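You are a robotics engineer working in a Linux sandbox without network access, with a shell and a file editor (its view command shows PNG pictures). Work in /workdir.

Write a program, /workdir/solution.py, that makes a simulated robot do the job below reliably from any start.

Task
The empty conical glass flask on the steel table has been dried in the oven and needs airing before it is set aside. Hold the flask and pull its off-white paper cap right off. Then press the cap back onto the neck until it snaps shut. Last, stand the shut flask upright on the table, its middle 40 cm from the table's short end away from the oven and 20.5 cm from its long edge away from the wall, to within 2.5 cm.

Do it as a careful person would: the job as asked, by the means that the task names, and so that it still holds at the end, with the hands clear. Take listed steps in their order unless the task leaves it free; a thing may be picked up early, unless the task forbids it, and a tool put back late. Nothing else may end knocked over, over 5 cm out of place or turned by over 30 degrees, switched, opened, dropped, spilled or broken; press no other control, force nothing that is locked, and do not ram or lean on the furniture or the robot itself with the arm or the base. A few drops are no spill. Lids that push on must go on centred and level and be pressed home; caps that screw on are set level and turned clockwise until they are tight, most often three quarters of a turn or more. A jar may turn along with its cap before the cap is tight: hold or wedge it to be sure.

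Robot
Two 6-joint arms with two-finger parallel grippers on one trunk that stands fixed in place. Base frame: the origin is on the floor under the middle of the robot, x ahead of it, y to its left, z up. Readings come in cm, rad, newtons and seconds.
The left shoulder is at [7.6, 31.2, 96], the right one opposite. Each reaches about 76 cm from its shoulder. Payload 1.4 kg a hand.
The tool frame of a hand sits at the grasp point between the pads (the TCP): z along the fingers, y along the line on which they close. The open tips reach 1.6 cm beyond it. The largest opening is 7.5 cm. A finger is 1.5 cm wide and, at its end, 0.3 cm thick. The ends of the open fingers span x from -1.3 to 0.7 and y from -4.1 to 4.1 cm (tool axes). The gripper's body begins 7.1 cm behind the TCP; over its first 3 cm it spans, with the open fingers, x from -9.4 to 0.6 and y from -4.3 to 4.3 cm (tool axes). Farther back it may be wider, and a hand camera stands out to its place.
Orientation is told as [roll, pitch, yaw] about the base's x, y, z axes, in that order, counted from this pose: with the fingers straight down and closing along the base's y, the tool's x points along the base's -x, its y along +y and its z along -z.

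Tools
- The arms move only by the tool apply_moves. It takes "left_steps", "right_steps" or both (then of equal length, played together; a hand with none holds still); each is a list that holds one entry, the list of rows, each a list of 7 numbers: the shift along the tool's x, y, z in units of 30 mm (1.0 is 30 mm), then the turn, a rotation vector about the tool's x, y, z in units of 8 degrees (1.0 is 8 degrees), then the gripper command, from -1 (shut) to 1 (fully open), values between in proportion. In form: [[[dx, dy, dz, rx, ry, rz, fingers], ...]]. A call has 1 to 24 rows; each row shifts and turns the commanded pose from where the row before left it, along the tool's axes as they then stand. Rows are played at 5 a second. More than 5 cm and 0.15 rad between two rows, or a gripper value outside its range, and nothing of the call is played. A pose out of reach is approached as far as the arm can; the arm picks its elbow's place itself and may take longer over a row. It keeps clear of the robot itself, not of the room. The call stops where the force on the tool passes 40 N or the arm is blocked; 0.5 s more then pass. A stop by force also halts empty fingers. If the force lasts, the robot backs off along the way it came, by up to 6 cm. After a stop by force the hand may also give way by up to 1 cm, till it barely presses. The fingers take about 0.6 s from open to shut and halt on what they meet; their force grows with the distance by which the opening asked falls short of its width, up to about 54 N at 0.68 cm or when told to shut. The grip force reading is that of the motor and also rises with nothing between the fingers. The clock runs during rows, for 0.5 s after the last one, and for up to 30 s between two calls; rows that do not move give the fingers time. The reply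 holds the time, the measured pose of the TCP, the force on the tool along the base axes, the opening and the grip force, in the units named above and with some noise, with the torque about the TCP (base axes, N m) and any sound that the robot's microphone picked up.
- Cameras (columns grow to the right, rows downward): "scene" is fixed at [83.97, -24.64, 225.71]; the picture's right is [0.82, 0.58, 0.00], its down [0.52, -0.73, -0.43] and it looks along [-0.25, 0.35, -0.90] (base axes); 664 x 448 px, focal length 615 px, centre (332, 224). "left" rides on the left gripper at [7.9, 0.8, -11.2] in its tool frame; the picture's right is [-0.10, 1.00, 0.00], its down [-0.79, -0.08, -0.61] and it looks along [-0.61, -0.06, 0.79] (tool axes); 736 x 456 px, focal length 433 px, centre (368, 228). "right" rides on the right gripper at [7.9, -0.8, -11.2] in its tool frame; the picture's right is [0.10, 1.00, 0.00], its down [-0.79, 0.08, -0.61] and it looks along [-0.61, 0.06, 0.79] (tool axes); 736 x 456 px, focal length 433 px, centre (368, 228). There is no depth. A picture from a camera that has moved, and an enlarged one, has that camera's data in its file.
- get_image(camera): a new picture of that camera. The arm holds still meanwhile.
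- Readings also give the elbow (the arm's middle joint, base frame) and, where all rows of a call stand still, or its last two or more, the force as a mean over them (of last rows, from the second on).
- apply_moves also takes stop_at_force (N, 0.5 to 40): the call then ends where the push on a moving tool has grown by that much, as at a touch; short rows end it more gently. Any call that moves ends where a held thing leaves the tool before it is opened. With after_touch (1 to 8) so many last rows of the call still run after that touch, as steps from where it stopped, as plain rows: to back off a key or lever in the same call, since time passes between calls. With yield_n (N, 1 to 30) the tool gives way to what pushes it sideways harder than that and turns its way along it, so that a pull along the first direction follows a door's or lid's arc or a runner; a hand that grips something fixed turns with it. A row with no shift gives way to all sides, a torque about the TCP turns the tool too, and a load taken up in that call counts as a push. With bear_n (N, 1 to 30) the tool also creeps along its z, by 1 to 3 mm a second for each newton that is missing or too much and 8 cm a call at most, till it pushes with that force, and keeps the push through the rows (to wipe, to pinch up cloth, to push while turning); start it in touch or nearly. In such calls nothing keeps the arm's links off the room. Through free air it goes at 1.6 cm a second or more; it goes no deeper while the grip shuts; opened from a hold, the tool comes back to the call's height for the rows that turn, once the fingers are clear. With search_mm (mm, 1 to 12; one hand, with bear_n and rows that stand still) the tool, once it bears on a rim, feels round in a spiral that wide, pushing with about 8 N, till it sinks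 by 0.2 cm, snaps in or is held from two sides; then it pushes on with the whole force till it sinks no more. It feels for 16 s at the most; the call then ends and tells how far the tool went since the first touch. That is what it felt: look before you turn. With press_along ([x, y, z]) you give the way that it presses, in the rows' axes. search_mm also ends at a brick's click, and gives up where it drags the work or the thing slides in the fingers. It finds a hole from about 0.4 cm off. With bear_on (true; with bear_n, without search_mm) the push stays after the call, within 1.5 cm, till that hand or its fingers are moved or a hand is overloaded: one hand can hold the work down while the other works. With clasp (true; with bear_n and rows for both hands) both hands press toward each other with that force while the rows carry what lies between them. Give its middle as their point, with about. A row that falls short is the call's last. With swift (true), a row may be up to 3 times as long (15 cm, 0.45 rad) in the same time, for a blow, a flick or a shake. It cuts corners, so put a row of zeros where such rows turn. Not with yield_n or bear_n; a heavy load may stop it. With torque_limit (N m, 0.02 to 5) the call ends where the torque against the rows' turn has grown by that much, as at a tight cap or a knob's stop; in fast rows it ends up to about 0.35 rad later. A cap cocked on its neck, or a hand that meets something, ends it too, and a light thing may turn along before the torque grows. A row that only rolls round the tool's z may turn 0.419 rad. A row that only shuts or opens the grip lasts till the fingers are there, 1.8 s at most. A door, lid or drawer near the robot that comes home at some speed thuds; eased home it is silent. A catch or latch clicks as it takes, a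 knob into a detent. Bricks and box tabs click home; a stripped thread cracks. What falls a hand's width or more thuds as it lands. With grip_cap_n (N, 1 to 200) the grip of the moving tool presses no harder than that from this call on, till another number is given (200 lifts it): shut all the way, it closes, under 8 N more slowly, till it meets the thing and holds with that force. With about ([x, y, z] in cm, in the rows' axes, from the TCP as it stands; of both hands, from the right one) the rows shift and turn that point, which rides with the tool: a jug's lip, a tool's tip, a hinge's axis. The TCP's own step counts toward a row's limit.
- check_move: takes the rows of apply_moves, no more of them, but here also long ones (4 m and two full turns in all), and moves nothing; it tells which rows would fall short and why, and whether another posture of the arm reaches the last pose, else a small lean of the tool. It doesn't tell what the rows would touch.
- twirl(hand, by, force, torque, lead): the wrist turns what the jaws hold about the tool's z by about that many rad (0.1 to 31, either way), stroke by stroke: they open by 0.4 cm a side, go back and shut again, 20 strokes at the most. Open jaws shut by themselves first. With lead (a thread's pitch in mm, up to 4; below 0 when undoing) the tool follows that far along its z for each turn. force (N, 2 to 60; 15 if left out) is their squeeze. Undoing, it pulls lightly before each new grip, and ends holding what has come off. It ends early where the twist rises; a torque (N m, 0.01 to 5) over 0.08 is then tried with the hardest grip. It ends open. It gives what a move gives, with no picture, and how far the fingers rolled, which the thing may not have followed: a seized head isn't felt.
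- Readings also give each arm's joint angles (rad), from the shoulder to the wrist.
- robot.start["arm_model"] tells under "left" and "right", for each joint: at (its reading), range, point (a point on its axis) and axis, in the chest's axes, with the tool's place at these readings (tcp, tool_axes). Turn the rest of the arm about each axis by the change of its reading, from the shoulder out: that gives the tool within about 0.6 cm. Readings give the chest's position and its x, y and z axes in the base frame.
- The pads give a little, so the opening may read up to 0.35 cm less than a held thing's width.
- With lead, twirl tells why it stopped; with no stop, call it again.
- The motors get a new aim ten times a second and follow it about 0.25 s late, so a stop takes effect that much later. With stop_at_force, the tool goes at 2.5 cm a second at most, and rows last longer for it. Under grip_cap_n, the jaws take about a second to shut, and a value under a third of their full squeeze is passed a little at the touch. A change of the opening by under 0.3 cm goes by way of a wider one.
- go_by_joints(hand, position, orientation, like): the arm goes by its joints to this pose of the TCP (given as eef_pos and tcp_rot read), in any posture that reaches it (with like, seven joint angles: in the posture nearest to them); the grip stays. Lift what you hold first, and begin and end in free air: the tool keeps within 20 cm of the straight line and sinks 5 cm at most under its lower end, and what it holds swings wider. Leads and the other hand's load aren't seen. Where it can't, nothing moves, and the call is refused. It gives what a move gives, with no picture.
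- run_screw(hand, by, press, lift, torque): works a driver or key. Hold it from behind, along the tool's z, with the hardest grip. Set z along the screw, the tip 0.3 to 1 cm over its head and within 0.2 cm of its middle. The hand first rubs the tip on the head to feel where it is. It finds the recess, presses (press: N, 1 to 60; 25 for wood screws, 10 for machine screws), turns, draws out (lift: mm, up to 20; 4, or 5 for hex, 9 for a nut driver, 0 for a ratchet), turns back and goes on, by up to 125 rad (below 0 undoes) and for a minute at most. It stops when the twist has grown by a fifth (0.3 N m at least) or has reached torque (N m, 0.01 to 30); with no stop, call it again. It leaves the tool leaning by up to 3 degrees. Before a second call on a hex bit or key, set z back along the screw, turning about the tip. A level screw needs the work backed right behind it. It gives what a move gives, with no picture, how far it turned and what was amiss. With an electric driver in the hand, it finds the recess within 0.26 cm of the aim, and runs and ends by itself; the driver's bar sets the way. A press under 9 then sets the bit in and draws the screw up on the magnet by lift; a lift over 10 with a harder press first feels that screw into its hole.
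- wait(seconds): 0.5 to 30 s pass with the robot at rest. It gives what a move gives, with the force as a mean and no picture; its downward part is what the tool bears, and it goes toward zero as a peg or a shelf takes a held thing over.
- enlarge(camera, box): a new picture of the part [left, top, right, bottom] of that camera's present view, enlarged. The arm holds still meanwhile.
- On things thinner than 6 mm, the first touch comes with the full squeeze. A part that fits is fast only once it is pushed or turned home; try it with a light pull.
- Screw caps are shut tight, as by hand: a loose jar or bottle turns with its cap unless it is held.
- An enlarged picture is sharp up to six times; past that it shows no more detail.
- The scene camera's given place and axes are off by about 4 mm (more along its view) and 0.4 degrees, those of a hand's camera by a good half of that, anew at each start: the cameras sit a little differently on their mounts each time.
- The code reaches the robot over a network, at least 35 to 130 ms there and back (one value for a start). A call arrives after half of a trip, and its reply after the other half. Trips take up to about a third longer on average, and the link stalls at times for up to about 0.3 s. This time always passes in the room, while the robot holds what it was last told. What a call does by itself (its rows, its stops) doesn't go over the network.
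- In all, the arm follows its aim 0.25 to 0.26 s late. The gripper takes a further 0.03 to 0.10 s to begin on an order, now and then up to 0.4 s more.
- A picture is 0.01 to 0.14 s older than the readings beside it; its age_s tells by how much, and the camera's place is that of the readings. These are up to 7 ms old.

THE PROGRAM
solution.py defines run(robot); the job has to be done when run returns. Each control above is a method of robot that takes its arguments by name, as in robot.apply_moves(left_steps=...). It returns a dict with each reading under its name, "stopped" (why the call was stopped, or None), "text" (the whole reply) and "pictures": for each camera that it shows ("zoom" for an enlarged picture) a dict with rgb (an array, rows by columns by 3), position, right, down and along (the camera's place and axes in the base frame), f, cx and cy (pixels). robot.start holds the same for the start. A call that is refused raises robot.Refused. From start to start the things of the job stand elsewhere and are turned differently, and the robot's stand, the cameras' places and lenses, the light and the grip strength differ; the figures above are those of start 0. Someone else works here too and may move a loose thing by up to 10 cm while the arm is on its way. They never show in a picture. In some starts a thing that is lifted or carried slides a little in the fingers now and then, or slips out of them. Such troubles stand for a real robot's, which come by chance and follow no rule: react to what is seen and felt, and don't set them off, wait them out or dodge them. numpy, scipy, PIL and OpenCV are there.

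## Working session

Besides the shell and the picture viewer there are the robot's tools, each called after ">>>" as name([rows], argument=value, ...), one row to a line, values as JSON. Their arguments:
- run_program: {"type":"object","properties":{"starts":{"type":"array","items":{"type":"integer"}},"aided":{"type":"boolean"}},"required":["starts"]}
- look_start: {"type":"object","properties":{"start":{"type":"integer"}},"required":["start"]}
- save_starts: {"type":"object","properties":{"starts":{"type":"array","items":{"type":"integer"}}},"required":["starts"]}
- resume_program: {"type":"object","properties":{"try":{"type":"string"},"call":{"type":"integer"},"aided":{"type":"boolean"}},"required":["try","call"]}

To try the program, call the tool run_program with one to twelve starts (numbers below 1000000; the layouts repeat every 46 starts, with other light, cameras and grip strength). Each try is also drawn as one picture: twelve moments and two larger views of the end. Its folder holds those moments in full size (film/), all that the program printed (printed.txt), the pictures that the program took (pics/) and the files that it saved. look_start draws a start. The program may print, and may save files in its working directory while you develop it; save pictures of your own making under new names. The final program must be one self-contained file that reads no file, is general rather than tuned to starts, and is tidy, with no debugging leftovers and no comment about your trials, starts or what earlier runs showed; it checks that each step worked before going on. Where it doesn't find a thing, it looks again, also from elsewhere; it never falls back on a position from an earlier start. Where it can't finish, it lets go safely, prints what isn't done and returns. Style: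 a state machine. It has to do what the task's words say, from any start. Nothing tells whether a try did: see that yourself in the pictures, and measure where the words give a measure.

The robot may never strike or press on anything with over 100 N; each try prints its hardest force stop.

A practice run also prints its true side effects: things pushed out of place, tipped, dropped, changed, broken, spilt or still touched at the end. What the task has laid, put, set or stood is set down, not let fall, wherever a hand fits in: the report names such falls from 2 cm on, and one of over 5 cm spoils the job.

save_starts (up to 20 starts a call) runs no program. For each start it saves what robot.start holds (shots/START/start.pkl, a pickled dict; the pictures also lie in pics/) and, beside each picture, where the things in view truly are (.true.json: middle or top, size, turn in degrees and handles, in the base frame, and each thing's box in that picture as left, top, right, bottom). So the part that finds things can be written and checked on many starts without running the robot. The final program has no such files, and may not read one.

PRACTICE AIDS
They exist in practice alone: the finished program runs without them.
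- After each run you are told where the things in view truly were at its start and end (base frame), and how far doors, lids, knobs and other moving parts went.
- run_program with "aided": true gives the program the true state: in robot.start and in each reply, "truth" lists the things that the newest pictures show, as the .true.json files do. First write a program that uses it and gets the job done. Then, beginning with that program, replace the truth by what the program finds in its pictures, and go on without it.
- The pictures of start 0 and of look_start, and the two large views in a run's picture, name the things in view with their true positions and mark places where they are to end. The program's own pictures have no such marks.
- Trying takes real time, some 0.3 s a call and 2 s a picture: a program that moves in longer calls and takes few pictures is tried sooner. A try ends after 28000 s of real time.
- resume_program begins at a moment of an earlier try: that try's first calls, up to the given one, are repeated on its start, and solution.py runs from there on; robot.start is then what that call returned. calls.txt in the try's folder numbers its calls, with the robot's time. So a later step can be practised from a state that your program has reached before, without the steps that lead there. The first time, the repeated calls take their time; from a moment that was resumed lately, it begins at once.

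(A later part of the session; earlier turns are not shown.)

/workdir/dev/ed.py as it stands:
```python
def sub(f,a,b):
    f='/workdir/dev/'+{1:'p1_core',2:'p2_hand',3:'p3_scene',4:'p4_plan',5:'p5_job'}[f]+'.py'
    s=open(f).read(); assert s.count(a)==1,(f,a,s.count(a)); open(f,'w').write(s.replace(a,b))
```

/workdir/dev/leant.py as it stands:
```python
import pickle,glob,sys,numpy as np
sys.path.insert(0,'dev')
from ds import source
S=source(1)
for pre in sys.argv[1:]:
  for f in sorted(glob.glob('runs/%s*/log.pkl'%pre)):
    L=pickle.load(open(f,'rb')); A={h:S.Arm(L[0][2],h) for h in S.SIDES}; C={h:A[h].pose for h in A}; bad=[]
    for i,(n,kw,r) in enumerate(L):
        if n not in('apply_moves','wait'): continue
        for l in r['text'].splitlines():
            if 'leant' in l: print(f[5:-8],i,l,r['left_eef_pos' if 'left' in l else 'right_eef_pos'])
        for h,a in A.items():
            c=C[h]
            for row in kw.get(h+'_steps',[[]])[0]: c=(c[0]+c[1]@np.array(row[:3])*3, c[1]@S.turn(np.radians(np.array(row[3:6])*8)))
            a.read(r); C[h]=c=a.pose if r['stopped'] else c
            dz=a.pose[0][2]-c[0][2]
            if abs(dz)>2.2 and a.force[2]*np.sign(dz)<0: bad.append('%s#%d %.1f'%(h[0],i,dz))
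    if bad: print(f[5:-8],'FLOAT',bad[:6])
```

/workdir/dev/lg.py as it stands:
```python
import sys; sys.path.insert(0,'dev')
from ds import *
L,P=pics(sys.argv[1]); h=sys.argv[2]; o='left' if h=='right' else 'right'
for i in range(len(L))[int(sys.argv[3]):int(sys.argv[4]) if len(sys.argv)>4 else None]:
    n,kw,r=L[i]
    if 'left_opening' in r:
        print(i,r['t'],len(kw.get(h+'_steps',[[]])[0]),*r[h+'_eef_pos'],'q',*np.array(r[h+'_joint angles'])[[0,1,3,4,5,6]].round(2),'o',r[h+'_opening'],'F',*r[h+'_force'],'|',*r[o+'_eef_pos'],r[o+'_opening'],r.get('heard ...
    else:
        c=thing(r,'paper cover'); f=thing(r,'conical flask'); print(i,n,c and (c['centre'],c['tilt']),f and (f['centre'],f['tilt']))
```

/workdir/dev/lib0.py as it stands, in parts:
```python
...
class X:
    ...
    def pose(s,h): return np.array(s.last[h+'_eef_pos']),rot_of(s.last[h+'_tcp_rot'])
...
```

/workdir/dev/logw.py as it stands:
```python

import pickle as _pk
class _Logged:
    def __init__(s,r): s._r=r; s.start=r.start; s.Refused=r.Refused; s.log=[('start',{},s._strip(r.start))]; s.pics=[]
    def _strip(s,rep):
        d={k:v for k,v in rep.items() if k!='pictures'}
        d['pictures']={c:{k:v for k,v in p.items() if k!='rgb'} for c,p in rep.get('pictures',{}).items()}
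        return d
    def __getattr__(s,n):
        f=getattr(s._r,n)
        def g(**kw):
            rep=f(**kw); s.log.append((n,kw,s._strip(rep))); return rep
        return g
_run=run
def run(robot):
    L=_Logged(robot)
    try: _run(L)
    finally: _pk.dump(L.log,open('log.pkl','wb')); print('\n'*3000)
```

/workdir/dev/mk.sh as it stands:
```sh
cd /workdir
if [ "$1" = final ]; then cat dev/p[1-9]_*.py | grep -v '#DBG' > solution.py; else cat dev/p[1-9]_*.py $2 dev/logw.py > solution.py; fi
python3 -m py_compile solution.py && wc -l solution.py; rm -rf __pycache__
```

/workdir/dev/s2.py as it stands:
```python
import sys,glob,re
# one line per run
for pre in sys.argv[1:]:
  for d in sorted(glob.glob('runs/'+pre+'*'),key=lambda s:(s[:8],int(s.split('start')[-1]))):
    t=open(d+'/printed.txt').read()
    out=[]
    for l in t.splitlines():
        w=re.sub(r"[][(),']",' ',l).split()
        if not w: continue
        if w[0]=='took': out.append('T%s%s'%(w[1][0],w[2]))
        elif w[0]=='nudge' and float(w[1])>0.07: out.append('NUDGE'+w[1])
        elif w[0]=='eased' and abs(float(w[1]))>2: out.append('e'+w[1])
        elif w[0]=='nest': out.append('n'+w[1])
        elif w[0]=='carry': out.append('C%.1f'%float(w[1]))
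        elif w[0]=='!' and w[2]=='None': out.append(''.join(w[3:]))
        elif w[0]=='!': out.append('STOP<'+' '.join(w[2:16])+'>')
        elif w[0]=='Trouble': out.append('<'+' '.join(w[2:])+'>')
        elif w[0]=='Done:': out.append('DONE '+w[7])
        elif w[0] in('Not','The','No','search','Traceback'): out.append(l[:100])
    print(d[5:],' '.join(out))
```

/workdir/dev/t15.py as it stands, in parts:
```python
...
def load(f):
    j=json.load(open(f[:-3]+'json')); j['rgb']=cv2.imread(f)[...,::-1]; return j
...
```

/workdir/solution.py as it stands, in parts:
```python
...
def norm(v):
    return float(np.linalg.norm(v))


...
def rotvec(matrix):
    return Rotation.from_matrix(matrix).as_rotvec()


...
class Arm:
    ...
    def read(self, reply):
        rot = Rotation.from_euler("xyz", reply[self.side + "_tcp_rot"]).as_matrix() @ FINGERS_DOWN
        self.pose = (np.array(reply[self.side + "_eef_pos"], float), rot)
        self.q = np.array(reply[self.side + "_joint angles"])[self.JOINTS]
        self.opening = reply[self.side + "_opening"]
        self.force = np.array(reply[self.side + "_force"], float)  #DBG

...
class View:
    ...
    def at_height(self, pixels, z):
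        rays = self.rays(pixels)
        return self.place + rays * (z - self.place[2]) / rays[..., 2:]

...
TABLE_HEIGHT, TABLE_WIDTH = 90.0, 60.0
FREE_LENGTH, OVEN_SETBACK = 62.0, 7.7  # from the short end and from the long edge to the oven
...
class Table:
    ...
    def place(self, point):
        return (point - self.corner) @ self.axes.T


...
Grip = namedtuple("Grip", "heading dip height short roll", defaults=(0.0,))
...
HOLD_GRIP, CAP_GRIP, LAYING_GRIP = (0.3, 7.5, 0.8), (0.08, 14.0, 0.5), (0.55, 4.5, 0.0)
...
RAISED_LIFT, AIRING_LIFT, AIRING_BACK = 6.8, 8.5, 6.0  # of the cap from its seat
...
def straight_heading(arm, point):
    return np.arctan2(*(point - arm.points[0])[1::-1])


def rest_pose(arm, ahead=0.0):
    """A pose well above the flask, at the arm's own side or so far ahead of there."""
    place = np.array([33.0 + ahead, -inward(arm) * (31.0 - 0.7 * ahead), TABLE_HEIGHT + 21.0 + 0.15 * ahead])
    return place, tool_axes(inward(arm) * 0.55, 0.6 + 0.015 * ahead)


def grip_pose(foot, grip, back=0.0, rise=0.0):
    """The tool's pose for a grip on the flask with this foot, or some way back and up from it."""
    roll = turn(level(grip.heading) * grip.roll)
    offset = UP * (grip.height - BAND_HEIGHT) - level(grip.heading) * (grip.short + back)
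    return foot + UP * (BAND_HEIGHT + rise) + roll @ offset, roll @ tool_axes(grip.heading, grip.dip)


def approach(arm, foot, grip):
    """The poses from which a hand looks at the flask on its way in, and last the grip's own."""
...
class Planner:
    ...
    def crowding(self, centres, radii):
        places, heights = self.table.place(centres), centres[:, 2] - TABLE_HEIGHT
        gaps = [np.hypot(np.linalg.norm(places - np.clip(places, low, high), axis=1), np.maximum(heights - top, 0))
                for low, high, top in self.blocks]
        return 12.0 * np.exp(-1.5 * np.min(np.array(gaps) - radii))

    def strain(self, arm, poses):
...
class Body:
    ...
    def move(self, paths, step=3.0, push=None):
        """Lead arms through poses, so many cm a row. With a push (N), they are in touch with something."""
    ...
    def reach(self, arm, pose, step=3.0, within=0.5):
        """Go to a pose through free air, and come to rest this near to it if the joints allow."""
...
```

>>> run_program(starts=[268,269,270,271,272,273,274,275,276,277,278,279])

```text
start 268: the program ran to its end; ended at 185 s after 120 calls; force stops 0; side effects: none; picture: runs/045_start268/film.png
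truly, at the start (base frame, cm): conical flask middle [69.0, -15.5, 97.1], turned -9.0 degrees; prep table top top [82.4, -20.0, 90.0], turned -90.0 degrees; petri dish middle [70.0, 30.0, 90.7], turned 90.0 degrees; paper cover middle [69.0, -15.5, 102.7], turned -9.0 degrees
truly, at the end (base frame, cm): conical flask middle [72.8, 0.2, 97.1], turned 25.0 degrees; prep table top top [82.4, -20.0, 90.0], turned -90.0 degrees; lab oven door middle [64.1, -47.3, 125.5], turned to 0.0 degrees (shut 0.0, open 110.0); petri dish middle [70.0, 30.0, 90.7], turned 90.0 degrees
truly, parts that move: lab oven door turns from 0 (shut) to 110 (open) degrees: 0 at the start, 0 to 0 on the way, 0 at the end

start 269: the program ran to its end; ended at 135 s after 92 calls; force stops 0; side effects: none; picture: runs/045_start269/film.png
truly, at the start (base frame, cm): conical flask middle [63.1, 1.9, 97.1], turned 168.0 degrees; prep table top top [90.0, 17.4, 90.0], turned 0.0 degrees; sample box lid middle [76.6, 35.0, 94.1], turned -180.0 degrees; petri dish middle [40.0, 5.0, 90.7], turned -180.0 degrees; sample box middle [76.6, 35.0, 92.3], turned -180.0 degrees; paper cover middle [63.1, 1.9, 102.7], turned 168.0 degrees; oven flex middle [88.3, 47.7, 104.2]
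truly, at the end (base frame, cm): conical flask middle [69.6, 8.0, 97.1], turned -122.0 degrees; prep table top top [90.0, 17.4, 90.0], turned 0.0 degrees; petri dish middle [40.0, 5.0, 90.7], turned -180.0 degrees; paper cover middle [69.6, 8.0, 102.7], turned -122.0 degrees

start 270: the program ran to its end; ended at 136 s after 94 calls; force stops 0; side effects: none; picture: runs/045_start270/film.png
truly, at the start (base frame, cm): conical flask middle [56.4, -0.1, 97.1], turned 94.0 degrees; petri dish middle [65.0, 25.0, 90.7], turned 90.0 degrees; paper cover middle [56.4, -0.1, 102.7], turned 94.0 degrees
truly, at the end (base frame, cm): conical flask middle [68.2, -5.2, 97.1], turned 23.0 degrees; lab oven door middle [59.1, -52.3, 125.5], turned to 0.0 degrees (shut 0.0, open 110.0); petri dish middle [65.0, 25.0, 90.7], turned 90.0 degrees; paper cover middle [68.2, -5.2, 102.7], turned 24.0 degrees
truly, parts that move: lab oven door turns from 0 (shut) to 110 (open) degrees: 0 at the start, 0 to 0 on the way, 0 at the end

start 271: the program ran to its end; ended at 174 s after 113 calls; force stops 0; side effects: none; picture: runs/045_start271/film.png
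truly, at the start (base frame, cm): conical flask middle [65.3, 0.1, 97.1], turned 151.0 degrees; prep table top top [82.4, -20.0, 90.0], turned -90.0 degrees; petri dish middle [70.0, 30.0, 90.7], turned 90.0 degrees; paper cover middle [65.3, 0.1, 102.7], turned 151.0 degrees
truly, at the end (base frame, cm): conical flask middle [72.7, -0.1, 97.1], turned 154.0 degrees; prep table top top [82.4, -20.0, 90.0], turned -90.0 degrees; lab oven door middle [64.1, -47.3, 125.5], turned to 0.0 degrees (shut 0.0, open 110.0); petri dish middle [70.0, 30.0, 90.7], turned 90.0 degrees
truly, parts that move: lab oven door turns from 0 (shut) to 110 (open) degrees: 0 at the start, 0 to 0 on the way, 0 at the end

start 272: the program ran to its end; ended at 139 s after 98 calls; force stops 0; side effects: none; picture: runs/045_start272/film.png
truly, at the start (base frame, cm): conical flask middle [64.8, 17.4, 97.1], turned -149.0 degrees; prep table top top [90.0, 17.4, 90.0], turned 0.0 degrees; paper cover middle [64.8, 17.4, 102.7], turned -149.0 degrees; sample box lid middle [71.7, 35.0, 94.1], turned -180.0 degrees; sample box middle [71.7, 35.0, 92.3], turned -180.0 degrees; petri dish middle [40.0, 5.0, 90.7], turned -180.0 degrees; oven flex middle [88.3, 47.7, 104.2]
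truly, at the end (base frame, cm): conical flask middle [68.8, 7.7, 97.1], turned -104.0 degrees; prep table top top [90.0, 17.4, 90.0], turned 0.0 degrees; petri dish middle [40.0, 5.0, 90.7], turned -180.0 degrees; sample box lid middle [71.7, 35.0, 94.1], turned -180.0 degrees; paper cover middle [68.8, 7.7, 102.7], turned -104.0 degrees; sample box middle [71.7, 35.0, 92.3], turned -180.0 degrees

start 273: the program ran to its end; ended at 141 s after 96 calls; force stops 0; side effects: none; picture: runs/045_start273/film.png
truly, at the start (base frame, cm): conical flask middle [60.9, 4.9, 97.1], turned -66.0 degrees; prep table top top [90.0, 17.4, 90.0], turned 0.0 degrees; sample box lid middle [65.0, 25.6, 94.1], turned -180.0 degrees; sample box middle [65.0, 25.6, 92.3], turned -180.0 degrees; paper cover middle [60.9, 4.9, 102.7], turned -66.0 degrees; petri dish middle [40.0, 5.0, 90.7], turned -180.0 degrees; oven flex middle [88.3, 47.7, 104.2]
truly, at the end (base frame, cm): conical flask middle [70.1, 8.4, 97.1], turned 13.0 degrees; prep table top top [90.0, 17.4, 90.0], turned 0.0 degrees; petri dish middle [40.0, 5.0, 90.7], turned -180.0 degrees; sample box lid middle [65.0, 25.6, 94.1], turned -180.0 degrees; sample box middle [65.0, 25.6, 92.3], turned -180.0 degrees; paper cover middle [70.1, 8.4, 102.7], turned 14.0 degrees

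start 274: the program ran to its end; ended at 141 s after 91 calls; force stops 0; side effects: none; picture: runs/045_start274/film.png
truly, at the start (base frame, cm): conical flask middle [66.0, 7.9, 97.1], turned 167.0 degrees; prep table top top [90.0, 12.4, 90.0], turned 0.0 degrees; sample box lid middle [74.5, 30.0, 94.1], turned -180.0 degrees; paper cover middle [66.0, 7.9, 102.7], turned 167.0 degrees; sample box middle [74.5, 30.0, 92.3], turned -180.0 degrees; petri dish middle [40.0, 0.0, 90.7], turned -180.0 degrees
truly, at the end (base frame, cm): conical flask middle [70.5, 3.7, 97.1], turned -131.0 degrees; prep table top top [90.0, 12.4, 90.0], turned 0.0 degrees; petri dish middle [40.0, 0.0, 90.7], turned -180.0 degrees; sample box lid middle [74.5, 30.0, 94.1], turned -180.0 degrees

start 275: the program ran to its end; ended at 174 s after 121 calls; force stops 0; side effects: none; picture: runs/045_start275/film.png
truly, at the start (base frame, cm): conical flask middle [58.8, -6.0, 97.1], turned -166.0 degrees; prep table top top [86.5, -26.6, 90.0], turned -45.0 degrees; petri dish middle [42.4, 0.0, 90.7], turned 135.0 degrees; paper cover middle [58.8, -6.0, 102.7], turned -166.0 degrees; sample box middle [78.0, 6.9, 92.3], turned 135.0 degrees
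truly, at the end (base frame, cm): conical flask middle [65.8, -18.6, 97.1], turned 129.0 degrees; prep table top top [86.5, -26.6, 90.0], turned -45.0 degrees; paper cover middle [65.8, -18.6, 102.7], turned 129.0 degrees; petri dish middle [42.4, 0.0, 90.7], turned 135.0 degrees

start 276: the program ran to its end; ended at 101 s after 69 calls; force stops 0; side effects: none; picture: runs/045_start276/film.png
truly, at the start (base frame, cm): conical flask middle [54.8, 10.3, 97.1], turned -19.0 degrees; prep table top top [90.0, 22.4, 90.0], turned 0.0 degrees; petri dish middle [40.0, 10.0, 90.7], turned -180.0 degrees
truly, at the end (base frame, cm): conical flask middle [69.7, 13.2, 97.1], turned 48.0 degrees; prep table top top [90.0, 22.4, 90.0], turned 0.0 degrees; petri dish middle [40.0, 10.0, 90.7], turned -180.0 degrees; sample box lid middle [65.0, 30.7, 94.1], turned -180.0 degrees; sample box middle [65.0, 30.7, 92.3], turned -180.0 degrees; paper cover middle [69.7, 13.2, 102.7], turned 49.0 degrees

start 277: the program ran to its end; ended at 140 s after 99 calls; force stops 0; side effects: none; picture: runs/045_start277/film.png
truly, at the start (base frame, cm): conical flask middle [56.5, 20.1, 97.1], turned 97.0 degrees; prep table top top [90.0, 22.4, 90.0], turned 0.0 degrees; petri dish middle [40.0, 10.0, 90.7], turned -180.0 degrees; paper cover middle [56.5, 20.1, 102.7], turned 97.0 degrees
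truly, at the end (base frame, cm): conical flask middle [68.9, 12.5, 97.1], turned 142.0 degrees; prep table top top [90.0, 22.4, 90.0], turned 0.0 degrees; petri dish middle [40.0, 10.0, 90.7], turned -180.0 degrees; paper cover middle [68.9, 12.5, 102.7], turned 142.0 degrees

start 278: the program ran to its end; ended at 172 s after 119 calls; force stops 0; side effects: none; picture: runs/045_start278/film.png
truly, at the start (base frame, cm): conical flask middle [57.9, -3.4, 97.1], turned -107.0 degrees; prep table top top [77.4, -25.0, 90.0], turned -90.0 degrees; petri dish middle [65.0, 25.0, 90.7], turned 90.0 degrees; paper cover middle [57.9, -3.4, 102.7], turned -107.0 degrees
truly, at the end (base frame, cm): conical flask middle [68.1, -4.2, 97.1], turned -107.0 degrees; prep table top top [77.4, -25.0, 90.0], turned -90.0 degrees; lab oven door middle [59.1, -52.3, 125.5], turned to 0.0 degrees (shut 0.0, open 110.0); petri dish middle [65.0, 25.0, 90.7], turned 90.0 degrees
truly, parts that move: lab oven door turns from 0 (shut) to 110 (open) degrees: 0 at the start, 0 to 0 on the way, 0 at the end

start 279: the program ran to its end; ended at 125 s after 87 calls; force stops 0; side effects: none; picture: runs/045_start279/film.png
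truly, at the start (base frame, cm): conical flask middle [54.2, 2.7, 97.1], turned 78.0 degrees; prep table top top [90.0, 12.4, 90.0], turned 0.0 degrees; sample box lid middle [61.4, 30.0, 94.1], turned -180.0 degrees; sample box middle [61.4, 30.0, 92.3], turned -180.0 degrees; paper cover middle [54.2, 2.7, 102.7], turned 78.0 degrees; petri dish middle [40.0, 0.0, 90.7], turned -180.0 degrees; oven flex middle [88.3, 42.7, 104.2]
truly, at the end (base frame, cm): conical flask middle [69.8, 2.8, 97.1], turned 85.0 degrees; prep table top top [90.0, 12.4, 90.0], turned 0.0 degrees; sample box lid middle [61.4, 30.0, 94.1], turned -180.0 degrees; sample box middle [61.4, 30.0, 92.3], turned -180.0 degrees; petri dish middle [40.0, 0.0, 90.7], turned -180.0 degrees
```

```bash
cd /workdir; python3 dev/s2.py 044 045
```

```text
044_start256 Tl5.92 C1.7 Tl5.82 pop n3.35 snap C1.3 DONE 0.4
044_start257 Tl5.52 pop n3.39 snap C1.7 DONE 1.2
044_start258 Tl5.77 C0.4 Tr5.72 pop n3.25 snap C1.2 DONE 0.8
044_start259 Tr5.06 C6.6 Tl5.85 pop n3.41 snap C3.5 DONE 0.6
044_start260 Tl5.98 C0.5 Tl6.01 pop n3.37 snap C2.0 DONE 0.3
044_start261 Tl5.57 C0.5 Tl5.9 pop n3.33 snap C1.3 DONE 0.4
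044_start262 Tr5.74 C0.9 Tl5.81 pop n3.40 snap Tl5.34 C5.7 DONE 0.5
044_start263 Tl5.94 C0.7 Tl5.87 pop n3.34 snap C1.5 DONE 0.4
044_start264 Tl5.64 C0.6 Tl5.77 pop n3.32 snap C1.5 DONE 0.2
044_start265 Tl5.83 pop n3.23 snap C2.0 <carry_over: the flask slipped> Tl5.84 C0.8 DONE 0.1
044_start266 e-3.4 e-3.4 Tr5.61 pop n3.30 snap C1.6 DONE 0.6
044_start267 e3.4 Tl5.51 pop n3.43 snap C1.2 DONE 1.1
045_start268 Tr5.9 C3.6 Tl6.0 pop n3.55 snap Tr5.66 C3.3 DONE 0.2
045_start269 Tr5.57 C0.7 Tl5.82 pop snap pop n3.42 snap C1.3 DONE 0.5
045_start270 Tl5.52 C0.4 Tr5.68 pop n3.40 snap C1.4 DONE 0.5
045_start271 Tl5.98 C0.7 Tl6.37 pop n3.33 snap Tl5.61 C3.2 DONE 0.3
045_start272 Tl5.78 C0.6 Tl5.78 pop n3.51 snap C1.4 DONE 1.2
045_start273 Tl5.75 C0.6 Tl5.94 pop n3.37 snap C1.4 DONE 0.4
045_start274 Tl5.67 C0.6 Tl5.93 pop n3.30 snap C1.7 DONE 0.6
045_start275 Tr5.59 C0.7 Tr5.54 pop n3.32 snap C1.2 Tr5.8 C0.5 DONE 0.5
045_start276 Tl5.59 pop n3.30 snap C1.4 DONE 0.2
045_start277 Tl5.85 C0.7 Tl5.66 pop n3.42 snap C1.3 DONE 1.2
045_start278 Tr5.85 C0.5 Tr5.55 pop n3.39 snap C1.3 <carry_over: the flask slipped> Tr5.85 C0.8 DONE 0.8
045_start279 Tr5.46 NUDGE0.46 pop n3.40 snap Tl5.64 C1.4 DONE 0.4
```

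```bash
cd /workdir; grep -v '^$' runs/045_start279/printed.txt | sed -n 3,26p | cut -c1-160; python3 dev/lg.py 045_start279 left 14 34; ls runs/045_start279/pics | grep png | tr '\n' ' '; python3 dev/leant.py 04 | head
```

```text
flask [55.31  3.19 90.  ] [24.23 19.99]
STATE decide
work 3.515436506779427 right [ 92.   -80.    17.19] [51.  9. 90.]
STATE hold_flask
  look right 0 band [-1.29 -0.07  0.68] fit [-0.07  0.02  0.03] roll 0.6 ev 0.70
  eased -1.7
  look right 1 band [-0.1  -0.73 -0.12] fit [-0.02 -0.05 -0.07] roll 0.5 ev 0.73
  eased -1.7
  look right 2 band [-0.1   0.43  0.34] fit [-0.   -0.36 -0.19] roll 0.3 ev 0.61
  took right 5.46 [53.83  2.67 90.67] 0.301487048932738 short 0.79
STATE press_flask
STATE grip_cap
  look left 0 band [-1.72 -0.88  0.99] fit [ 0.34 -0.52  0.01] roll 0.4 ev 0.62
  eased 1.5
  look left 1 band [-0.38  1.14 -0.36] fit [ 0.27 -0.66  0.2 ] roll 0.6 ev 0.62
  eased 1.5
  look left 2 band [-0.49  0.76 -0.62] fit [0. 0. 0.] roll 0.6 ev 0.00
  nudge 0.46
  cap 4.49 [53.35  2.25 90.47] 0.6235108984891307 [ 0.14  0.75 -0.2 ] [ 0.24  0.47  1.67 -0.37  0.46 -0.18]
STATE pull_cap
  slide 1 0.0 0.15
   ! 45.2 None pop []
  slide 1 1.5 1.67
  slide 1 0.0 1.77
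14 24.9 0 32.93 31.07 111.14 q -0.38 -0.45 1.86 1.0 0.86 -0.64 o 7.5 F 0.6 -1.1 1.7 | 54.02 1.8 98.11 5.46  
15 25.9 0 32.93 31.07 111.13 q -0.38 -0.45 1.86 1.0 0.86 -0.64 o 7.5 F 1.2 -0.5 0.7 | 54.01 1.84 97.96 5.46  
16 28.1 8 45.95 15.71 102.85 q 0.15 0.06 1.79 0.5 0.94 -0.52 o 7.5 F -5.3 0.1 -2.9 | 54.0 1.87 97.95 5.46  
17 get_image None None
18 30.4 7 51.46 10.69 99.97 q 0.16 0.39 1.59 0.39 0.6 -0.72 o 7.5 F -5.7 1.4 -1.5 | 54.01 1.87 97.95 5.46  
19 get_image None None
20 33.0 8 52.72 7.34 105.29 q 0.16 0.42 1.7 -0.32 0.36 -0.22 o 7.5 F -2.2 -0.3 0.3 | 54.01 1.87 97.95 5.46  
21 get_image None None
22 34.1 2 52.4 6.68 104.51 q 0.17 0.42 1.73 -0.37 0.38 -0.22 o 7.5 F -3.9 1.1 0.4 | 54.01 1.87 97.95 5.46  
23 35.7 5 53.1 3.34 104.22 q 0.24 0.47 1.67 -0.38 0.45 -0.17 o 7.5 F -10.6 6.7 -1.1 | 54.09 1.74 97.95 5.46  
24 36.5 1 53.32 3.14 104.36 q 0.24 0.48 1.66 -0.38 0.45 -0.17 o 7.5 F -4.1 4.5 1.1 | 54.2 1.55 97.94 5.46  
25 37.3 1 53.39 2.98 104.6 q 0.25 0.48 1.65 -0.37 0.46 -0.18 o 7.5 F -3.6 5.1 -1.3 | 54.22 1.52 97.94 5.46  
26 38.0 1 53.39 2.91 104.59 q 0.25 0.48 1.65 -0.37 0.46 -0.17 o 7.5 F -2.0 6.1 -0.8 | 54.25 1.48 97.92 5.46  
27 38.8 1 53.37 3.17 104.66 q 0.24 0.48 1.65 -0.37 0.46 -0.18 o 7.5 F 7.1 -2.0 -0.8 | 54.25 1.48 97.92 5.46  
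28 39.6 1 53.24 3.27 104.57 q 0.24 0.47 1.66 -0.39 0.45 -0.17 o 7.5 F 5.7 -1.2 0.1 | 54.25 1.48 97.92 5.46  
29 40.3 1 53.1 3.33 104.4 q 0.24 0.47 1.66 -0.38 0.45 -0.17 o 7.5 F 6.5 -2.7 -0.9 | 54.25 1.49 97.92 5.46  
30 41.9 1 53.37 3.49 104.27 q 0.24 0.47 1.66 -0.37 0.46 -0.18 o 4.49 F 3.1 -1.5 0.1 | 54.04 1.63 97.97 5.45  
31 42.9 2 53.38 3.5 104.19 q 0.24 0.47 1.67 -0.37 0.47 -0.18 o 4.49 F 0.2 -0.2 1.1 | 54.04 1.63 97.97 5.45  
32 44.0 3 53.4 3.59 104.34 q 0.24 0.47 1.65 -0.33 0.47 -0.18 o 4.49 F -2.0 -1.0 -4.2 | 54.02 1.66 97.97 5.45  
33 45.2 3 53.29 3.52 105.86 q 0.24 0.45 1.64 -0.33 0.47 -0.18 o 4.49 F -1.2 0.7 -2.9 | 54.01 1.67 97.97 5.45 pop 
000_left.png 000_right.png 000_scene.png 002_scene.png 005_right.png 007_scene.png 008_right.png 010_right.png 020_left.png 022_left.png 024_left.png 074_scene.png 076_left.png 079_scene.png 080_left.png 083_left.png 106_scene.png 043_start213 FLOAT ['r#39 -2.8']
```

```bash
cd /workdir/dev; python3 - <<'E'
from ed import sub
sub(5,'''        self.body.reach(arm, grip_pose(foot, grip), 1.0, 0.15)
        print("  nudge %.2f" % norm(self.holder.pose[0] - anchor))  #DBG
        if norm(self.holder.pose[0] - anchor) > 0.12:  # the fingertips have met the other hand
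            arm.sag = lead
            self.body.reach(arm, grip_pose(foot, grip, 0.6), 1.0, 0.15)
''','''        for within in (1.0, 0.15):
            self.body.reach(arm, grip_pose(foot, grip), 1.0, within)
            print("  nudge %.2f" % norm(self.holder.pose[0] - anchor))  #DBG
            if norm(self.holder.pose[0] - anchor) > 0.12:  # the other hand feels a touch
                arm.sag = lead
                self.body.reach(arm, grip_pose(foot, grip, 0.6), 1.0, 0.15)
                break
''')
E
cd ..; sh dev/mk.sh final; awk 'length>120{print FILENAME": "FNR": "length}' solution.py; python3 -m pyflakes solution.py 2>&1 | head; grep -n -i "dbg\|debug\|truth\|open(\|start [0-9]\|trial\|pickle" solution.py; python3 - <<'E'
import re,collections,io,tokenize
s=open('/workdir/solution.py').read()
c=collections.Counter(t.string for t in tokenize.generate_tokens(io.StringIO(s).readline) if t.type==tokenize.NAME)
import ast
T=ast.parse(s); defs=set()
for n in ast.walk(T):
    if isinstance(n,(ast.FunctionDef,ast.ClassDef)): defs.add(n.name)
    if isinstance(n,ast.Name) and isinstance(n.ctx,ast.Store): defs.add(n.id)
    if isinstance(n,ast.Attribute) and isinstance(n.ctx,ast.Store): defs.add(n.attr)
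    if isinstance(n,ast.arg): defs.add(n.arg)
print([d for d in defs if c[d]==1])
E
grep -n "print(" solution.py
```

```text
1080 solution.py
solution.py: 435: 121
solution.py: 477: 124
solution.py: 616: 122
solution.py: 639: 122
solution.py: 683: 121
solution.py: 772: 121
solution.py: 964: 123
solution.py: 1026: 121
python3.13: No module named pyflakes
['at_height']
763:                print(f"Trouble in {state.__name__}: {trouble}")
789:            print("The flask was not found." if self.table else "The table was not found.")
1054:        print("The cap was not found on the neck.")
1075:        print("Not done: " + "; ".join(undone) + "." if undone else
```

```bash
cd /workdir; for n in 435 477 616 639 683 772 964 1026; do sed -n ${n}p solution.py; done; python3 - <<'E'
import pickle,glob,collections
K=collections.Counter(); H=collections.Counter()
for f in glob.glob('/workdir/runs/0[234]*/log.pkl'):
    for n,kw,r in pickle.load(open(f,'rb'))[1:]:
        if n=='get_image': K.update(r.keys())
        if 'heard' in r: H[(n,str(r['heard']))]+=1
print(K); print(H)
E
```

```text
        self.inside = self.seen & np.all((self.places > 1) & (self.places < [FREE_LENGTH - 2, TABLE_WIDTH - 1]), axis=-1)
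    blocks = [((FREE_LENGTH, OVEN_SETBACK), (125.0, TABLE_WIDTH), 80.0), ((-100.0, TABLE_WIDTH + 1), (200.0, 200.0), 200.0)]
            pulls = [(self.strain(puller, [grip_pose(foot, grip, 0.0, RAISED_LIFT), *approach(puller, foot, grip)]), grip)
        ways = [[grip_pose(spot, Grip(straight_heading(arm, spot), *LAYING_GRIP), rise=rise) for rise in (16.0, 2.5, 0.0)]
        lengths = [[max(norm(b[0] - a[0]), 25 * norm(rotvec(b[1] @ a[1].T))) for a, b in part] for part in legs.values()]
        self.body.move({arm: [(np.maximum(arm.pose[0], lowest), arm.pose[1]), rest_pose(arm)] for arm in self.body.arms})
        """Work the cap up or down the neck in short steps. Where it sticks, rock it and push harder, up to a limit (N)."""
        """Let go of the cap. If it stays shut and the other hand's grip is as it was, that hand carries the flask on."""
Counter({'stopped': 3040, 'text': 3040, 'taken': 3040, 'pictures': 3040, 'truth': 1554})
Counter({('apply_moves', 'pop'): 174, ('apply_moves', 'snap'): 165, ('apply_moves', 'thud'): 2})
```

```bash
cd /workdir; grep -l thud runs/*/printed.txt; cd dev; python3 - <<'E'
from ed import sub
sub(2,'''    def at_height(self, pixels, z):
        rays = self.rays(pixels)
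        return self.place + rays * (z - self.place[2]) / rays[..., 2:]

''','')
sub(3,'''        self.inside = self.seen & np.all((self.places > 1) & (self.places < [FREE_LENGTH - 2, TABLE_WIDTH - 1]), axis=-1)
''','''        bounded = (self.places > 1) & (self.places < [FREE_LENGTH - 2, TABLE_WIDTH - 1])
        self.inside = self.seen & bounded.all(axis=-1)
''')
sub(3,'''    """Blocks that the hands must keep off: their lower and upper bounds on the table, and their heights."""
    blocks = [((FREE_LENGTH, OVEN_SETBACK), (125.0, TABLE_WIDTH), 80.0), ((-100.0, TABLE_WIDTH + 1), (200.0, 200.0), 200.0)]
''','''    """Blocks that the hands must keep off, for the oven, the wall, the blue box and the dish:
    their lower and upper bounds on the table, and their heights."""
    blocks = [((FREE_LENGTH, OVEN_SETBACK), (125.0, TABLE_WIDTH), 80.0),
              ((-100.0, TABLE_WIDTH + 1), (200.0, 200.0), 200.0)]
''')
sub(4,'''            pulls = [(self.strain(puller, [grip_pose(foot, grip, 0.0, RAISED_LIFT), *approach(puller, foot, grip)]), grip)
                     for grip in pulls]
''','''            pulls = [(self.strain(puller, [grip_pose(foot, grip, rise=RAISED_LIFT), *approach(puller, foot, grip)]),
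                      grip) for grip in pulls]
''')
sub(4,'''        ways = [[grip_pose(spot, Grip(straight_heading(arm, spot), *LAYING_GRIP), rise=rise) for rise in (16.0, 2.5, 0.0)]
                for spot in spots if norm(spot - foot) > 14 and self.crowding(spot[None], 5.0) < 0.5]
''','''        spots = [spot for spot in spots if norm(spot - foot) > 14 and self.crowding(spot[None], 5.0) < 0.5]
        ways = [[grip_pose(spot, Grip(straight_heading(arm, spot), *LAYING_GRIP), rise=rise)
                 for rise in (16.0, 2.5, 0.0)] for spot in spots]
''')
sub(5,'''        lengths = [[max(norm(b[0] - a[0]), 25 * norm(rotvec(b[1] @ a[1].T))) for a, b in part] for part in legs.values()]
''','''        lengths = [[max(norm(b[0] - a[0]), 25 * norm(rotvec(b[1] @ a[1].T))) for a, b in part]
                   for part in legs.values()]
''')
sub(5,'''        self.body.move({arm: [(np.maximum(arm.pose[0], lowest), arm.pose[1]), rest_pose(arm)] for arm in self.body.arms})
''','''        self.body.move({arm: [(np.maximum(arm.pose[0], lowest), arm.pose[1]), rest_pose(arm)]
                        for arm in self.body.arms})
''')
sub(5,'''in short steps. Where it sticks, rock it and push harder, up to a limit (N)."""''','''in short steps.
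        Where it sticks, rock it and push harder, up to a limit (N)."""''')
sub(5,'''If it stays shut and the other hand's grip is as it was, that hand carries the flask on."""''','''If it stays shut and the other hand's grip is unchanged, that hand carries the flask."""''')
E
cd ..; sh dev/mk.sh final; awk 'length>120{print FILENAME": "FNR": "length}' solution.py; sh dev/mk.sh dev
```

```text
runs/027_start12/printed.txt
runs/027_start35/printed.txt
1083 solution.py
1125 solution.py
```

>>> run_program(starts=[279,280,281,282,283,284,285,286,287,288,289,290])

```text
start 279: the program ran to its end; ended at 128 s after 93 calls; force stops 0; side effects: none; picture: runs/046_start279/film.png
truly, at the start (base frame, cm): conical flask middle [54.2, 2.7, 97.1], turned 78.0 degrees; prep table top top [90.0, 12.4, 90.0], turned 0.0 degrees; sample box lid middle [61.4, 30.0, 94.1], turned -180.0 degrees; sample box middle [61.4, 30.0, 92.3], turned -180.0 degrees; paper cover middle [54.2, 2.7, 102.7], turned 78.0 degrees; petri dish middle [40.0, 0.0, 90.7], turned -180.0 degrees; oven flex middle [88.3, 42.7, 104.2]
truly, at the end (base frame, cm): conical flask middle [70.1, 2.7, 97.1], turned 84.0 degrees; prep table top top [90.0, 12.4, 90.0], turned 0.0 degrees; sample box lid middle [61.4, 30.0, 94.1], turned -180.0 degrees; sample box middle [61.4, 30.0, 92.3], turned -180.0 degrees; petri dish middle [40.0, 0.0, 90.7], turned -180.0 degrees

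start 280: the program ran to its end; ended at 138 s after 98 calls; force stops 0; side effects: none; picture: runs/046_start280/film.png
truly, at the start (base frame, cm): conical flask middle [59.6, 1.8, 97.1], turned -34.0 degrees; prep table top top [90.0, 12.4, 90.0], turned 0.0 degrees; sample box lid middle [65.0, 36.4, 94.1], turned -180.0 degrees; sample box middle [65.0, 36.4, 92.3], turned -180.0 degrees; paper cover middle [59.6, 1.8, 102.7], turned -34.0 degrees; petri dish middle [40.0, 0.0, 90.7], turned -180.0 degrees; oven flex middle [88.3, 42.7, 104.2]
truly, at the end (base frame, cm): conical flask middle [70.0, 3.0, 97.1], turned 34.0 degrees; prep table top top [90.0, 12.4, 90.0], turned 0.0 degrees; sample box lid middle [65.0, 36.4, 94.1], turned -180.0 degrees; petri dish middle [40.0, 0.0, 90.7], turned -180.0 degrees; sample box middle [65.0, 36.4, 92.3], turned -180.0 degrees

start 281: the program ran to its end; ended at 112 s after 77 calls; force stops 0; side effects: none; picture: runs/046_start281/film.png
truly, at the start (base frame, cm): conical flask middle [55.1, 2.5, 97.1], turned -90.0 degrees; prep table top top [90.0, 12.4, 90.0], turned 0.0 degrees; sample box lid middle [60.8, 30.0, 94.1], turned -180.0 degrees; sample box middle [60.8, 30.0, 92.3], turned -180.0 degrees; paper cover middle [55.1, 2.5, 102.7], turned -90.0 degrees; petri dish middle [40.0, 0.0, 90.7], turned -180.0 degrees; oven flex middle [88.3, 42.7, 104.2]
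truly, at the end (base frame, cm): conical flask middle [69.2, 3.5, 97.1], turned -151.0 degrees; prep table top top [90.0, 12.4, 90.0], turned 0.0 degrees; sample box lid middle [60.8, 30.0, 94.1], turned -180.0 degrees; sample box middle [60.8, 30.0, 92.3], turned -180.0 degrees; petri dish middle [40.0, 0.0, 90.7], turned -180.0 degrees

start 282: the program ran to its end; ended at 131 s after 87 calls; force stops 0; side effects: none; picture: runs/046_start282/film.png
truly, at the start (base frame, cm): conical flask middle [57.0, -5.7, 97.1], turned -105.0 degrees; prep table top top [90.0, 12.4, 90.0], turned 0.0 degrees; sample box lid middle [65.0, 26.3, 94.1], turned -180.0 degrees; sample box middle [65.0, 26.3, 92.3], turned -180.0 degrees; petri dish middle [40.0, 0.0, 90.7], turned -180.0 degrees; paper cover middle [57.0, -5.7, 102.7], turned -105.0 degrees; oven flex middle [88.3, 42.7, 104.2]
truly, at the end (base frame, cm): conical flask middle [69.3, 3.1, 97.1], turned -165.0 degrees; prep table top top [90.0, 12.4, 90.0], turned 0.0 degrees; sample box lid middle [65.0, 26.3, 94.1], turned -180.0 degrees; petri dish middle [40.0, 0.0, 90.7], turned -180.0 degrees; sample box middle [65.0, 26.3, 92.3], turned -180.0 degrees

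start 283: the program ran to its end; ended at 204 s after 149 calls; force stops 0; side effects: none; picture: runs/046_start283/film.png
truly, at the start (base frame, cm): conical flask middle [57.2, -0.3, 97.1], turned -143.0 degrees; prep table top top [77.4, -35.0, 90.0], turned -90.0 degrees; petri dish middle [65.0, 15.0, 90.7], turned 90.0 degrees; paper cover middle [57.2, -0.3, 102.7], turned -143.0 degrees
truly, at the end (base frame, cm): conical flask middle [68.0, -15.0, 97.1], turned 119.0 degrees; prep table top top [77.4, -35.0, 90.0], turned -90.0 degrees; paper cover middle [68.0, -15.0, 102.7], turned 118.0 degrees; petri dish middle [65.0, 15.0, 90.7], turned 90.0 degrees; lab oven door middle [59.1, -62.3, 125.5], turned to 0.0 degrees (shut 0.0, open 110.0)
truly, parts that move: lab oven door turns from 0 (shut) to 110 (open) degrees: 0 at the start, 0 to 0 on the way, 0 at the end

start 284: the program ran to its end; ended at 97 s after 65 calls; force stops 0; side effects: none; picture: runs/046_start284/film.png
truly, at the start (base frame, cm): conical flask middle [54.7, 6.1, 97.1], turned 95.0 degrees; prep table top top [90.0, 12.4, 90.0], turned 0.0 degrees; sample box lid middle [65.0, 37.4, 94.1], turned 180.0 degrees; sample box middle [65.0, 37.4, 92.3], turned -180.0 degrees; paper cover middle [54.7, 6.1, 102.7], turned 95.0 degrees; petri dish middle [40.0, 0.0, 90.7], turned -180.0 degrees; oven flex middle [88.3, 42.7, 104.2]
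truly, at the end (base frame, cm): conical flask middle [70.6, 3.1, 97.1], turned 158.0 degrees; prep table top top [90.0, 12.4, 90.0], turned 0.0 degrees; petri dish middle [40.0, 0.0, 90.7], turned -180.0 degrees; sample box lid middle [65.0, 37.4, 94.1], turned 180.0 degrees; sample box middle [65.0, 37.4, 92.3], turned -180.0 degrees

start 285: the program ran to its end; ended at 145 s after 98 calls; force stops 0; side effects: none; picture: runs/046_start285/film.png
truly, at the start (base frame, cm): conical flask middle [63.6, -8.3, 97.1], turned -155.0 degrees; prep table top top [77.4, -25.0, 90.0], turned -90.0 degrees; petri dish middle [65.0, 25.0, 90.7], turned 90.0 degrees; paper cover middle [63.6, -8.3, 102.7], turned -155.0 degrees
truly, at the end (base frame, cm): conical flask middle [67.5, -4.9, 97.1], turned 141.0 degrees; prep table top top [77.4, -25.0, 90.0], turned -90.0 degrees; lab oven door middle [59.1, -52.3, 125.5], turned to 0.0 degrees (shut 0.0, open 110.0); petri dish middle [65.0, 25.0, 90.7], turned 90.0 degrees; paper cover middle [67.5, -4.9, 102.7], turned 143.0 degrees
truly, parts that move: lab oven door turns from 0 (shut) to 110 (open) degrees: 0 at the start, 0 to 0 on the way, 0 at the end

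start 286: the program ran to its end; ended at 139 s after 99 calls; force stops 0; side effects: none; picture: runs/046_start286/film.png
truly, at the start (base frame, cm): conical flask middle [70.4, 8.6, 97.1], turned 100.0 degrees; prep table top top [77.4, -25.0, 90.0], turned -90.0 degrees; petri dish middle [65.0, 25.0, 90.7], turned 90.0 degrees; paper cover middle [70.4, 8.6, 102.7], turned 100.0 degrees
truly, at the end (base frame, cm): conical flask middle [67.8, -5.4, 97.1], turned 42.0 degrees; prep table top top [77.4, -25.0, 90.0], turned -90.0 degrees; lab oven door middle [59.1, -52.3, 125.5], turned to 0.0 degrees (shut 0.0, open 110.0); petri dish middle [65.0, 25.0, 90.7], turned 90.0 degrees; paper cover middle [67.8, -5.4, 102.7], turned 41.0 degrees
truly, parts that move: lab oven door turns from 0 (shut) to 110 (open) degrees: 0 at the start, 0 to 0 on the way, 0 at the end

start 287: the program ran to its end; ended at 96 s after 66 calls; force stops 0; side effects: none; picture: runs/046_start287/film.png
truly, at the start (base frame, cm): conical flask middle [54.5, -2.6, 97.1], turned -131.0 degrees; prep table top top [90.0, 12.4, 90.0], turned 0.0 degrees; sample box lid middle [65.0, 19.3, 94.1], turned -180.0 degrees; sample box middle [65.0, 19.3, 92.3], turned -180.0 degrees; petri dish middle [40.0, 0.0, 90.7], turned -180.0 degrees; paper cover middle [54.5, -2.6, 102.7], turned -131.0 degrees; oven flex middle [88.3, 42.7, 104.2]
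truly, at the end (base frame, cm): conical flask middle [68.9, 3.7, 97.1], turned 169.0 degrees; prep table top top [90.0, 12.4, 90.0], turned 0.0 degrees; petri dish middle [40.0, 0.0, 90.7], turned -180.0 degrees; sample box lid middle [65.0, 19.3, 94.1], turned -180.0 degrees; sample box middle [65.0, 19.3, 92.3], turned -180.0 degrees

start 288: the program ran to its end; ended at 104 s after 69 calls; force stops 0; side effects: none; picture: runs/046_start288/film.png
truly, at the start (base frame, cm): conical flask middle [51.9, 7.8, 97.1], turned 75.0 degrees; sample box lid middle [68.8, 30.0, 94.1], turned -180.0 degrees; paper cover middle [51.9, 7.8, 102.7], turned 75.0 degrees; sample box middle [68.8, 30.0, 92.3], turned -180.0 degrees; petri dish middle [40.0, 0.0, 90.7], turned -180.0 degrees; oven flex middle [88.3, 42.7, 104.2]
truly, at the end (base frame, cm): conical flask middle [70.1, 3.1, 97.1], turned 142.0 degrees; prep table top top [90.0, 12.4, 90.0], turned 0.0 degrees; petri dish middle [40.0, 0.0, 90.7], turned -180.0 degrees; sample box lid middle [68.8, 30.0, 94.1], turned -180.0 degrees; sample box middle [68.8, 30.0, 92.3], turned -180.0 degrees

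start 289: the program ran to its end; ended at 165 s after 109 calls; force stops 0; side effects: none; picture: runs/046_start289/film.png
truly, at the start (base frame, cm): conical flask middle [60.0, -6.9, 97.1], turned -180.0 degrees; prep table top top [95.0, 17.4, 90.0], turned 0.0 degrees; petri dish middle [45.0, 5.0, 90.7], turned -180.0 degrees; paper cover middle [60.0, -6.9, 102.7], turned -180.0 degrees; sample box lid middle [70.0, 20.1, 94.1], turned -180.0 degrees
truly, at the end (base frame, cm): conical flask middle [75.0, 7.6, 97.1], turned -176.0 degrees; prep table top top [95.0, 17.4, 90.0], turned 0.0 degrees; petri dish middle [45.0, 5.0, 90.7], turned -180.0 degrees; sample box lid middle [70.0, 20.1, 94.1], turned -180.0 degrees; sample box middle [70.0, 20.1, 92.3], turned -180.0 degrees

start 290: the program ran to its end; ended at 141 s after 94 calls; force stops 0; side effects: none; picture: runs/046_start290/film.png
truly, at the start (base frame, cm): conical flask middle [62.4, 7.8, 97.1], turned -36.0 degrees; prep table top top [86.5, -26.6, 90.0], turned -45.0 degrees; petri dish middle [42.4, 0.0, 90.7], turned 135.0 degrees; paper cover middle [62.4, 7.8, 102.7], turned -36.0 degrees
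truly, at the end (base frame, cm): conical flask middle [65.1, -18.6, 97.1], turned -132.0 degrees; prep table top top [86.5, -26.6, 90.0], turned -45.0 degrees; paper cover middle [65.1, -18.6, 102.7], turned -132.0 degrees; petri dish middle [42.4, 0.0, 90.7], turned 135.0 degrees
```

```bash
cd /workdir; python3 dev/s2.py 046
```

```text
046_start279 Tr5.68 NUDGE0.53 pop n3.37 snap Tl5.61 C1.4 DONE 0.5
046_start280 Tl5.57 C0.6 Tl6.27 pop n3.49 snap C1.4 DONE 0.4
046_start281 Tr5.51 e3.0 e3.0 pop n3.72 snap C2.4 DONE 1.2
046_start282 Tr5.68 NUDGE0.10 pop n3.80 n3.41 snap C1.9 DONE 0.5
046_start283 Tr5.92 NUDGE0.14 pop n3.41 snap C1.1 pop <carry_over: the flask slipped> Tr5.24 C0.6 Tr5.74 snap C1.1 DONE 0.5
046_start284 Tl5.86 pop n3.45 snap C1.3 DONE 0.6
046_start285 Tr5.49 C0.6 e-7.3 Tr5.52 NUDGE0.28 pop snap pop n3.32 snap C1.0 DONE 0.5
046_start286 Tl5.91 C0.9 Tr5.94 pop n3.32 snap C1.1 DONE 0.3
046_start287 Tr5.73 pop snap pop n3.32 snap C2.2 DONE 0.9
046_start288 Tl5.75 pop n3.52 snap C1.6 DONE 0.1
046_start289 Tr5.37 C0.7 Tr5.8 pop n3.33 snap Tl5.57 C4.5 DONE 0.3
046_start290 Tl5.82 C1.5 Tr5.71 pop n3.30 snap C1.2 DONE 0.9
```

```bash
cd /workdir; for s in 279 285; do grep -v '^$' runs/046_start$s/printed.txt | grep -A22 "STATE hold_flask" | grep "look . *2\|look .* 2 band\|took\|nudge\| cap " | cut -c1-160; done; python3 dev/lg.py 046_start279 left 24 34; grep -h nudge runs/04[2-6]*/printed.txt | awk '$2>0.12' | wc -l; ls -d runs/04[2-6]* | wc -l
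```

```text
  look right 2 band [-0.05  0.27  0.22] fit [-0.01 -0.38 -0.2 ] roll 0.4 ev 0.59
  took right 5.68 [53.79  2.69 90.6 ] 0.4286723297027984 short 0.72
  look left 2 band [-0.52  0.87 -0.81] fit [0. 0. 0.] roll 0.7 ev 0.00
  nudge 0.07
  nudge 0.53
  cap 4.53 [53.13  2.25 90.51] 0.7024126818850507 [0.27 0.69 0.23] [ 0.24  0.46  1.68 -0.4   0.47 -0.17]
  look right 2 band [-0.35 -0.05  0.01] fit [-0.02 -0.06 -0.  ] roll 1.4 ev 0.73
  took right 5.52 [51.64  1.93 90.99] 1.4333263830597345 short 0.85
  look left 2 band [-0.29  0.62 -0.01] fit [0. 0. 0.] roll 3.5 ev 0.00
  nudge 0.28
  cap 4.53 [50.97  0.6  91.34] 3.4516343455922094 [0.16 0.66 0.24] [ 0.29  0.38  1.76 -0.41  0.52 -0.2 ]
24 35.3 5 52.91 3.36 104.32 q 0.24 0.47 1.67 -0.37 0.45 -0.18 o 7.5 F -6.0 5.0 0.1 | 53.78 1.91 97.58 5.68  
25 36.0 1 53.06 3.08 104.37 q 0.25 0.47 1.66 -0.37 0.46 -0.18 o 7.5 F -6.1 4.7 -0.9 | 53.92 1.68 97.56 5.68  
26 36.8 1 53.12 3.0 104.45 q 0.25 0.47 1.66 -0.37 0.46 -0.17 o 7.5 F -3.4 6.4 1.5 | 53.98 1.58 97.58 5.68  
27 37.6 1 53.13 2.96 104.44 q 0.25 0.47 1.66 -0.38 0.46 -0.17 o 7.49 F -2.2 5.8 0.5 | 54.0 1.55 97.58 5.68  
28 38.5 1 53.14 2.9 104.6 q 0.25 0.47 1.66 -0.39 0.46 -0.17 o 7.5 F -6.0 4.4 -0.2 | 54.02 1.51 97.58 5.68  
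29 39.2 1 53.07 3.17 104.55 q 0.25 0.47 1.66 -0.38 0.46 -0.18 o 7.5 F 5.0 -1.8 -0.8 | 54.02 1.52 97.57 5.68  
30 40.1 1 52.91 3.25 104.73 q 0.24 0.46 1.67 -0.38 0.45 -0.18 o 7.5 F 4.5 -0.7 2.4 | 54.02 1.53 97.58 5.68  
31 40.9 1 52.79 3.28 104.32 q 0.24 0.46 1.68 -0.37 0.45 -0.18 o 7.5 F -0.7 -0.2 0.8 | 54.02 1.53 97.58 5.68  
32 41.9 1 52.89 3.29 104.59 q 0.24 0.46 1.68 -0.39 0.45 -0.18 o 7.5 F 1.6 -0.4 2.0 | 54.02 1.53 97.58 5.68  
33 43.5 1 53.28 3.42 104.74 q 0.24 0.46 1.68 -0.4 0.47 -0.17 o 4.53 F 0.4 -0.9 -0.7 | 53.85 1.64 97.58 5.68  
5
56
```

```bash
cd /workdir/dev; python3 - <<'E'
from ed import sub
sub(5,"for within in (1.0, 0.15):","for within in (1.0, 0.6, 0.15):")
E
cd ..; sh dev/mk.sh final; md5sum solution.py; cp solution.py dev/final_a.txt
```

```text
1083 solution.py
2ec730d15b3213bdec6cc02a4a77c2ef  solution.py
```

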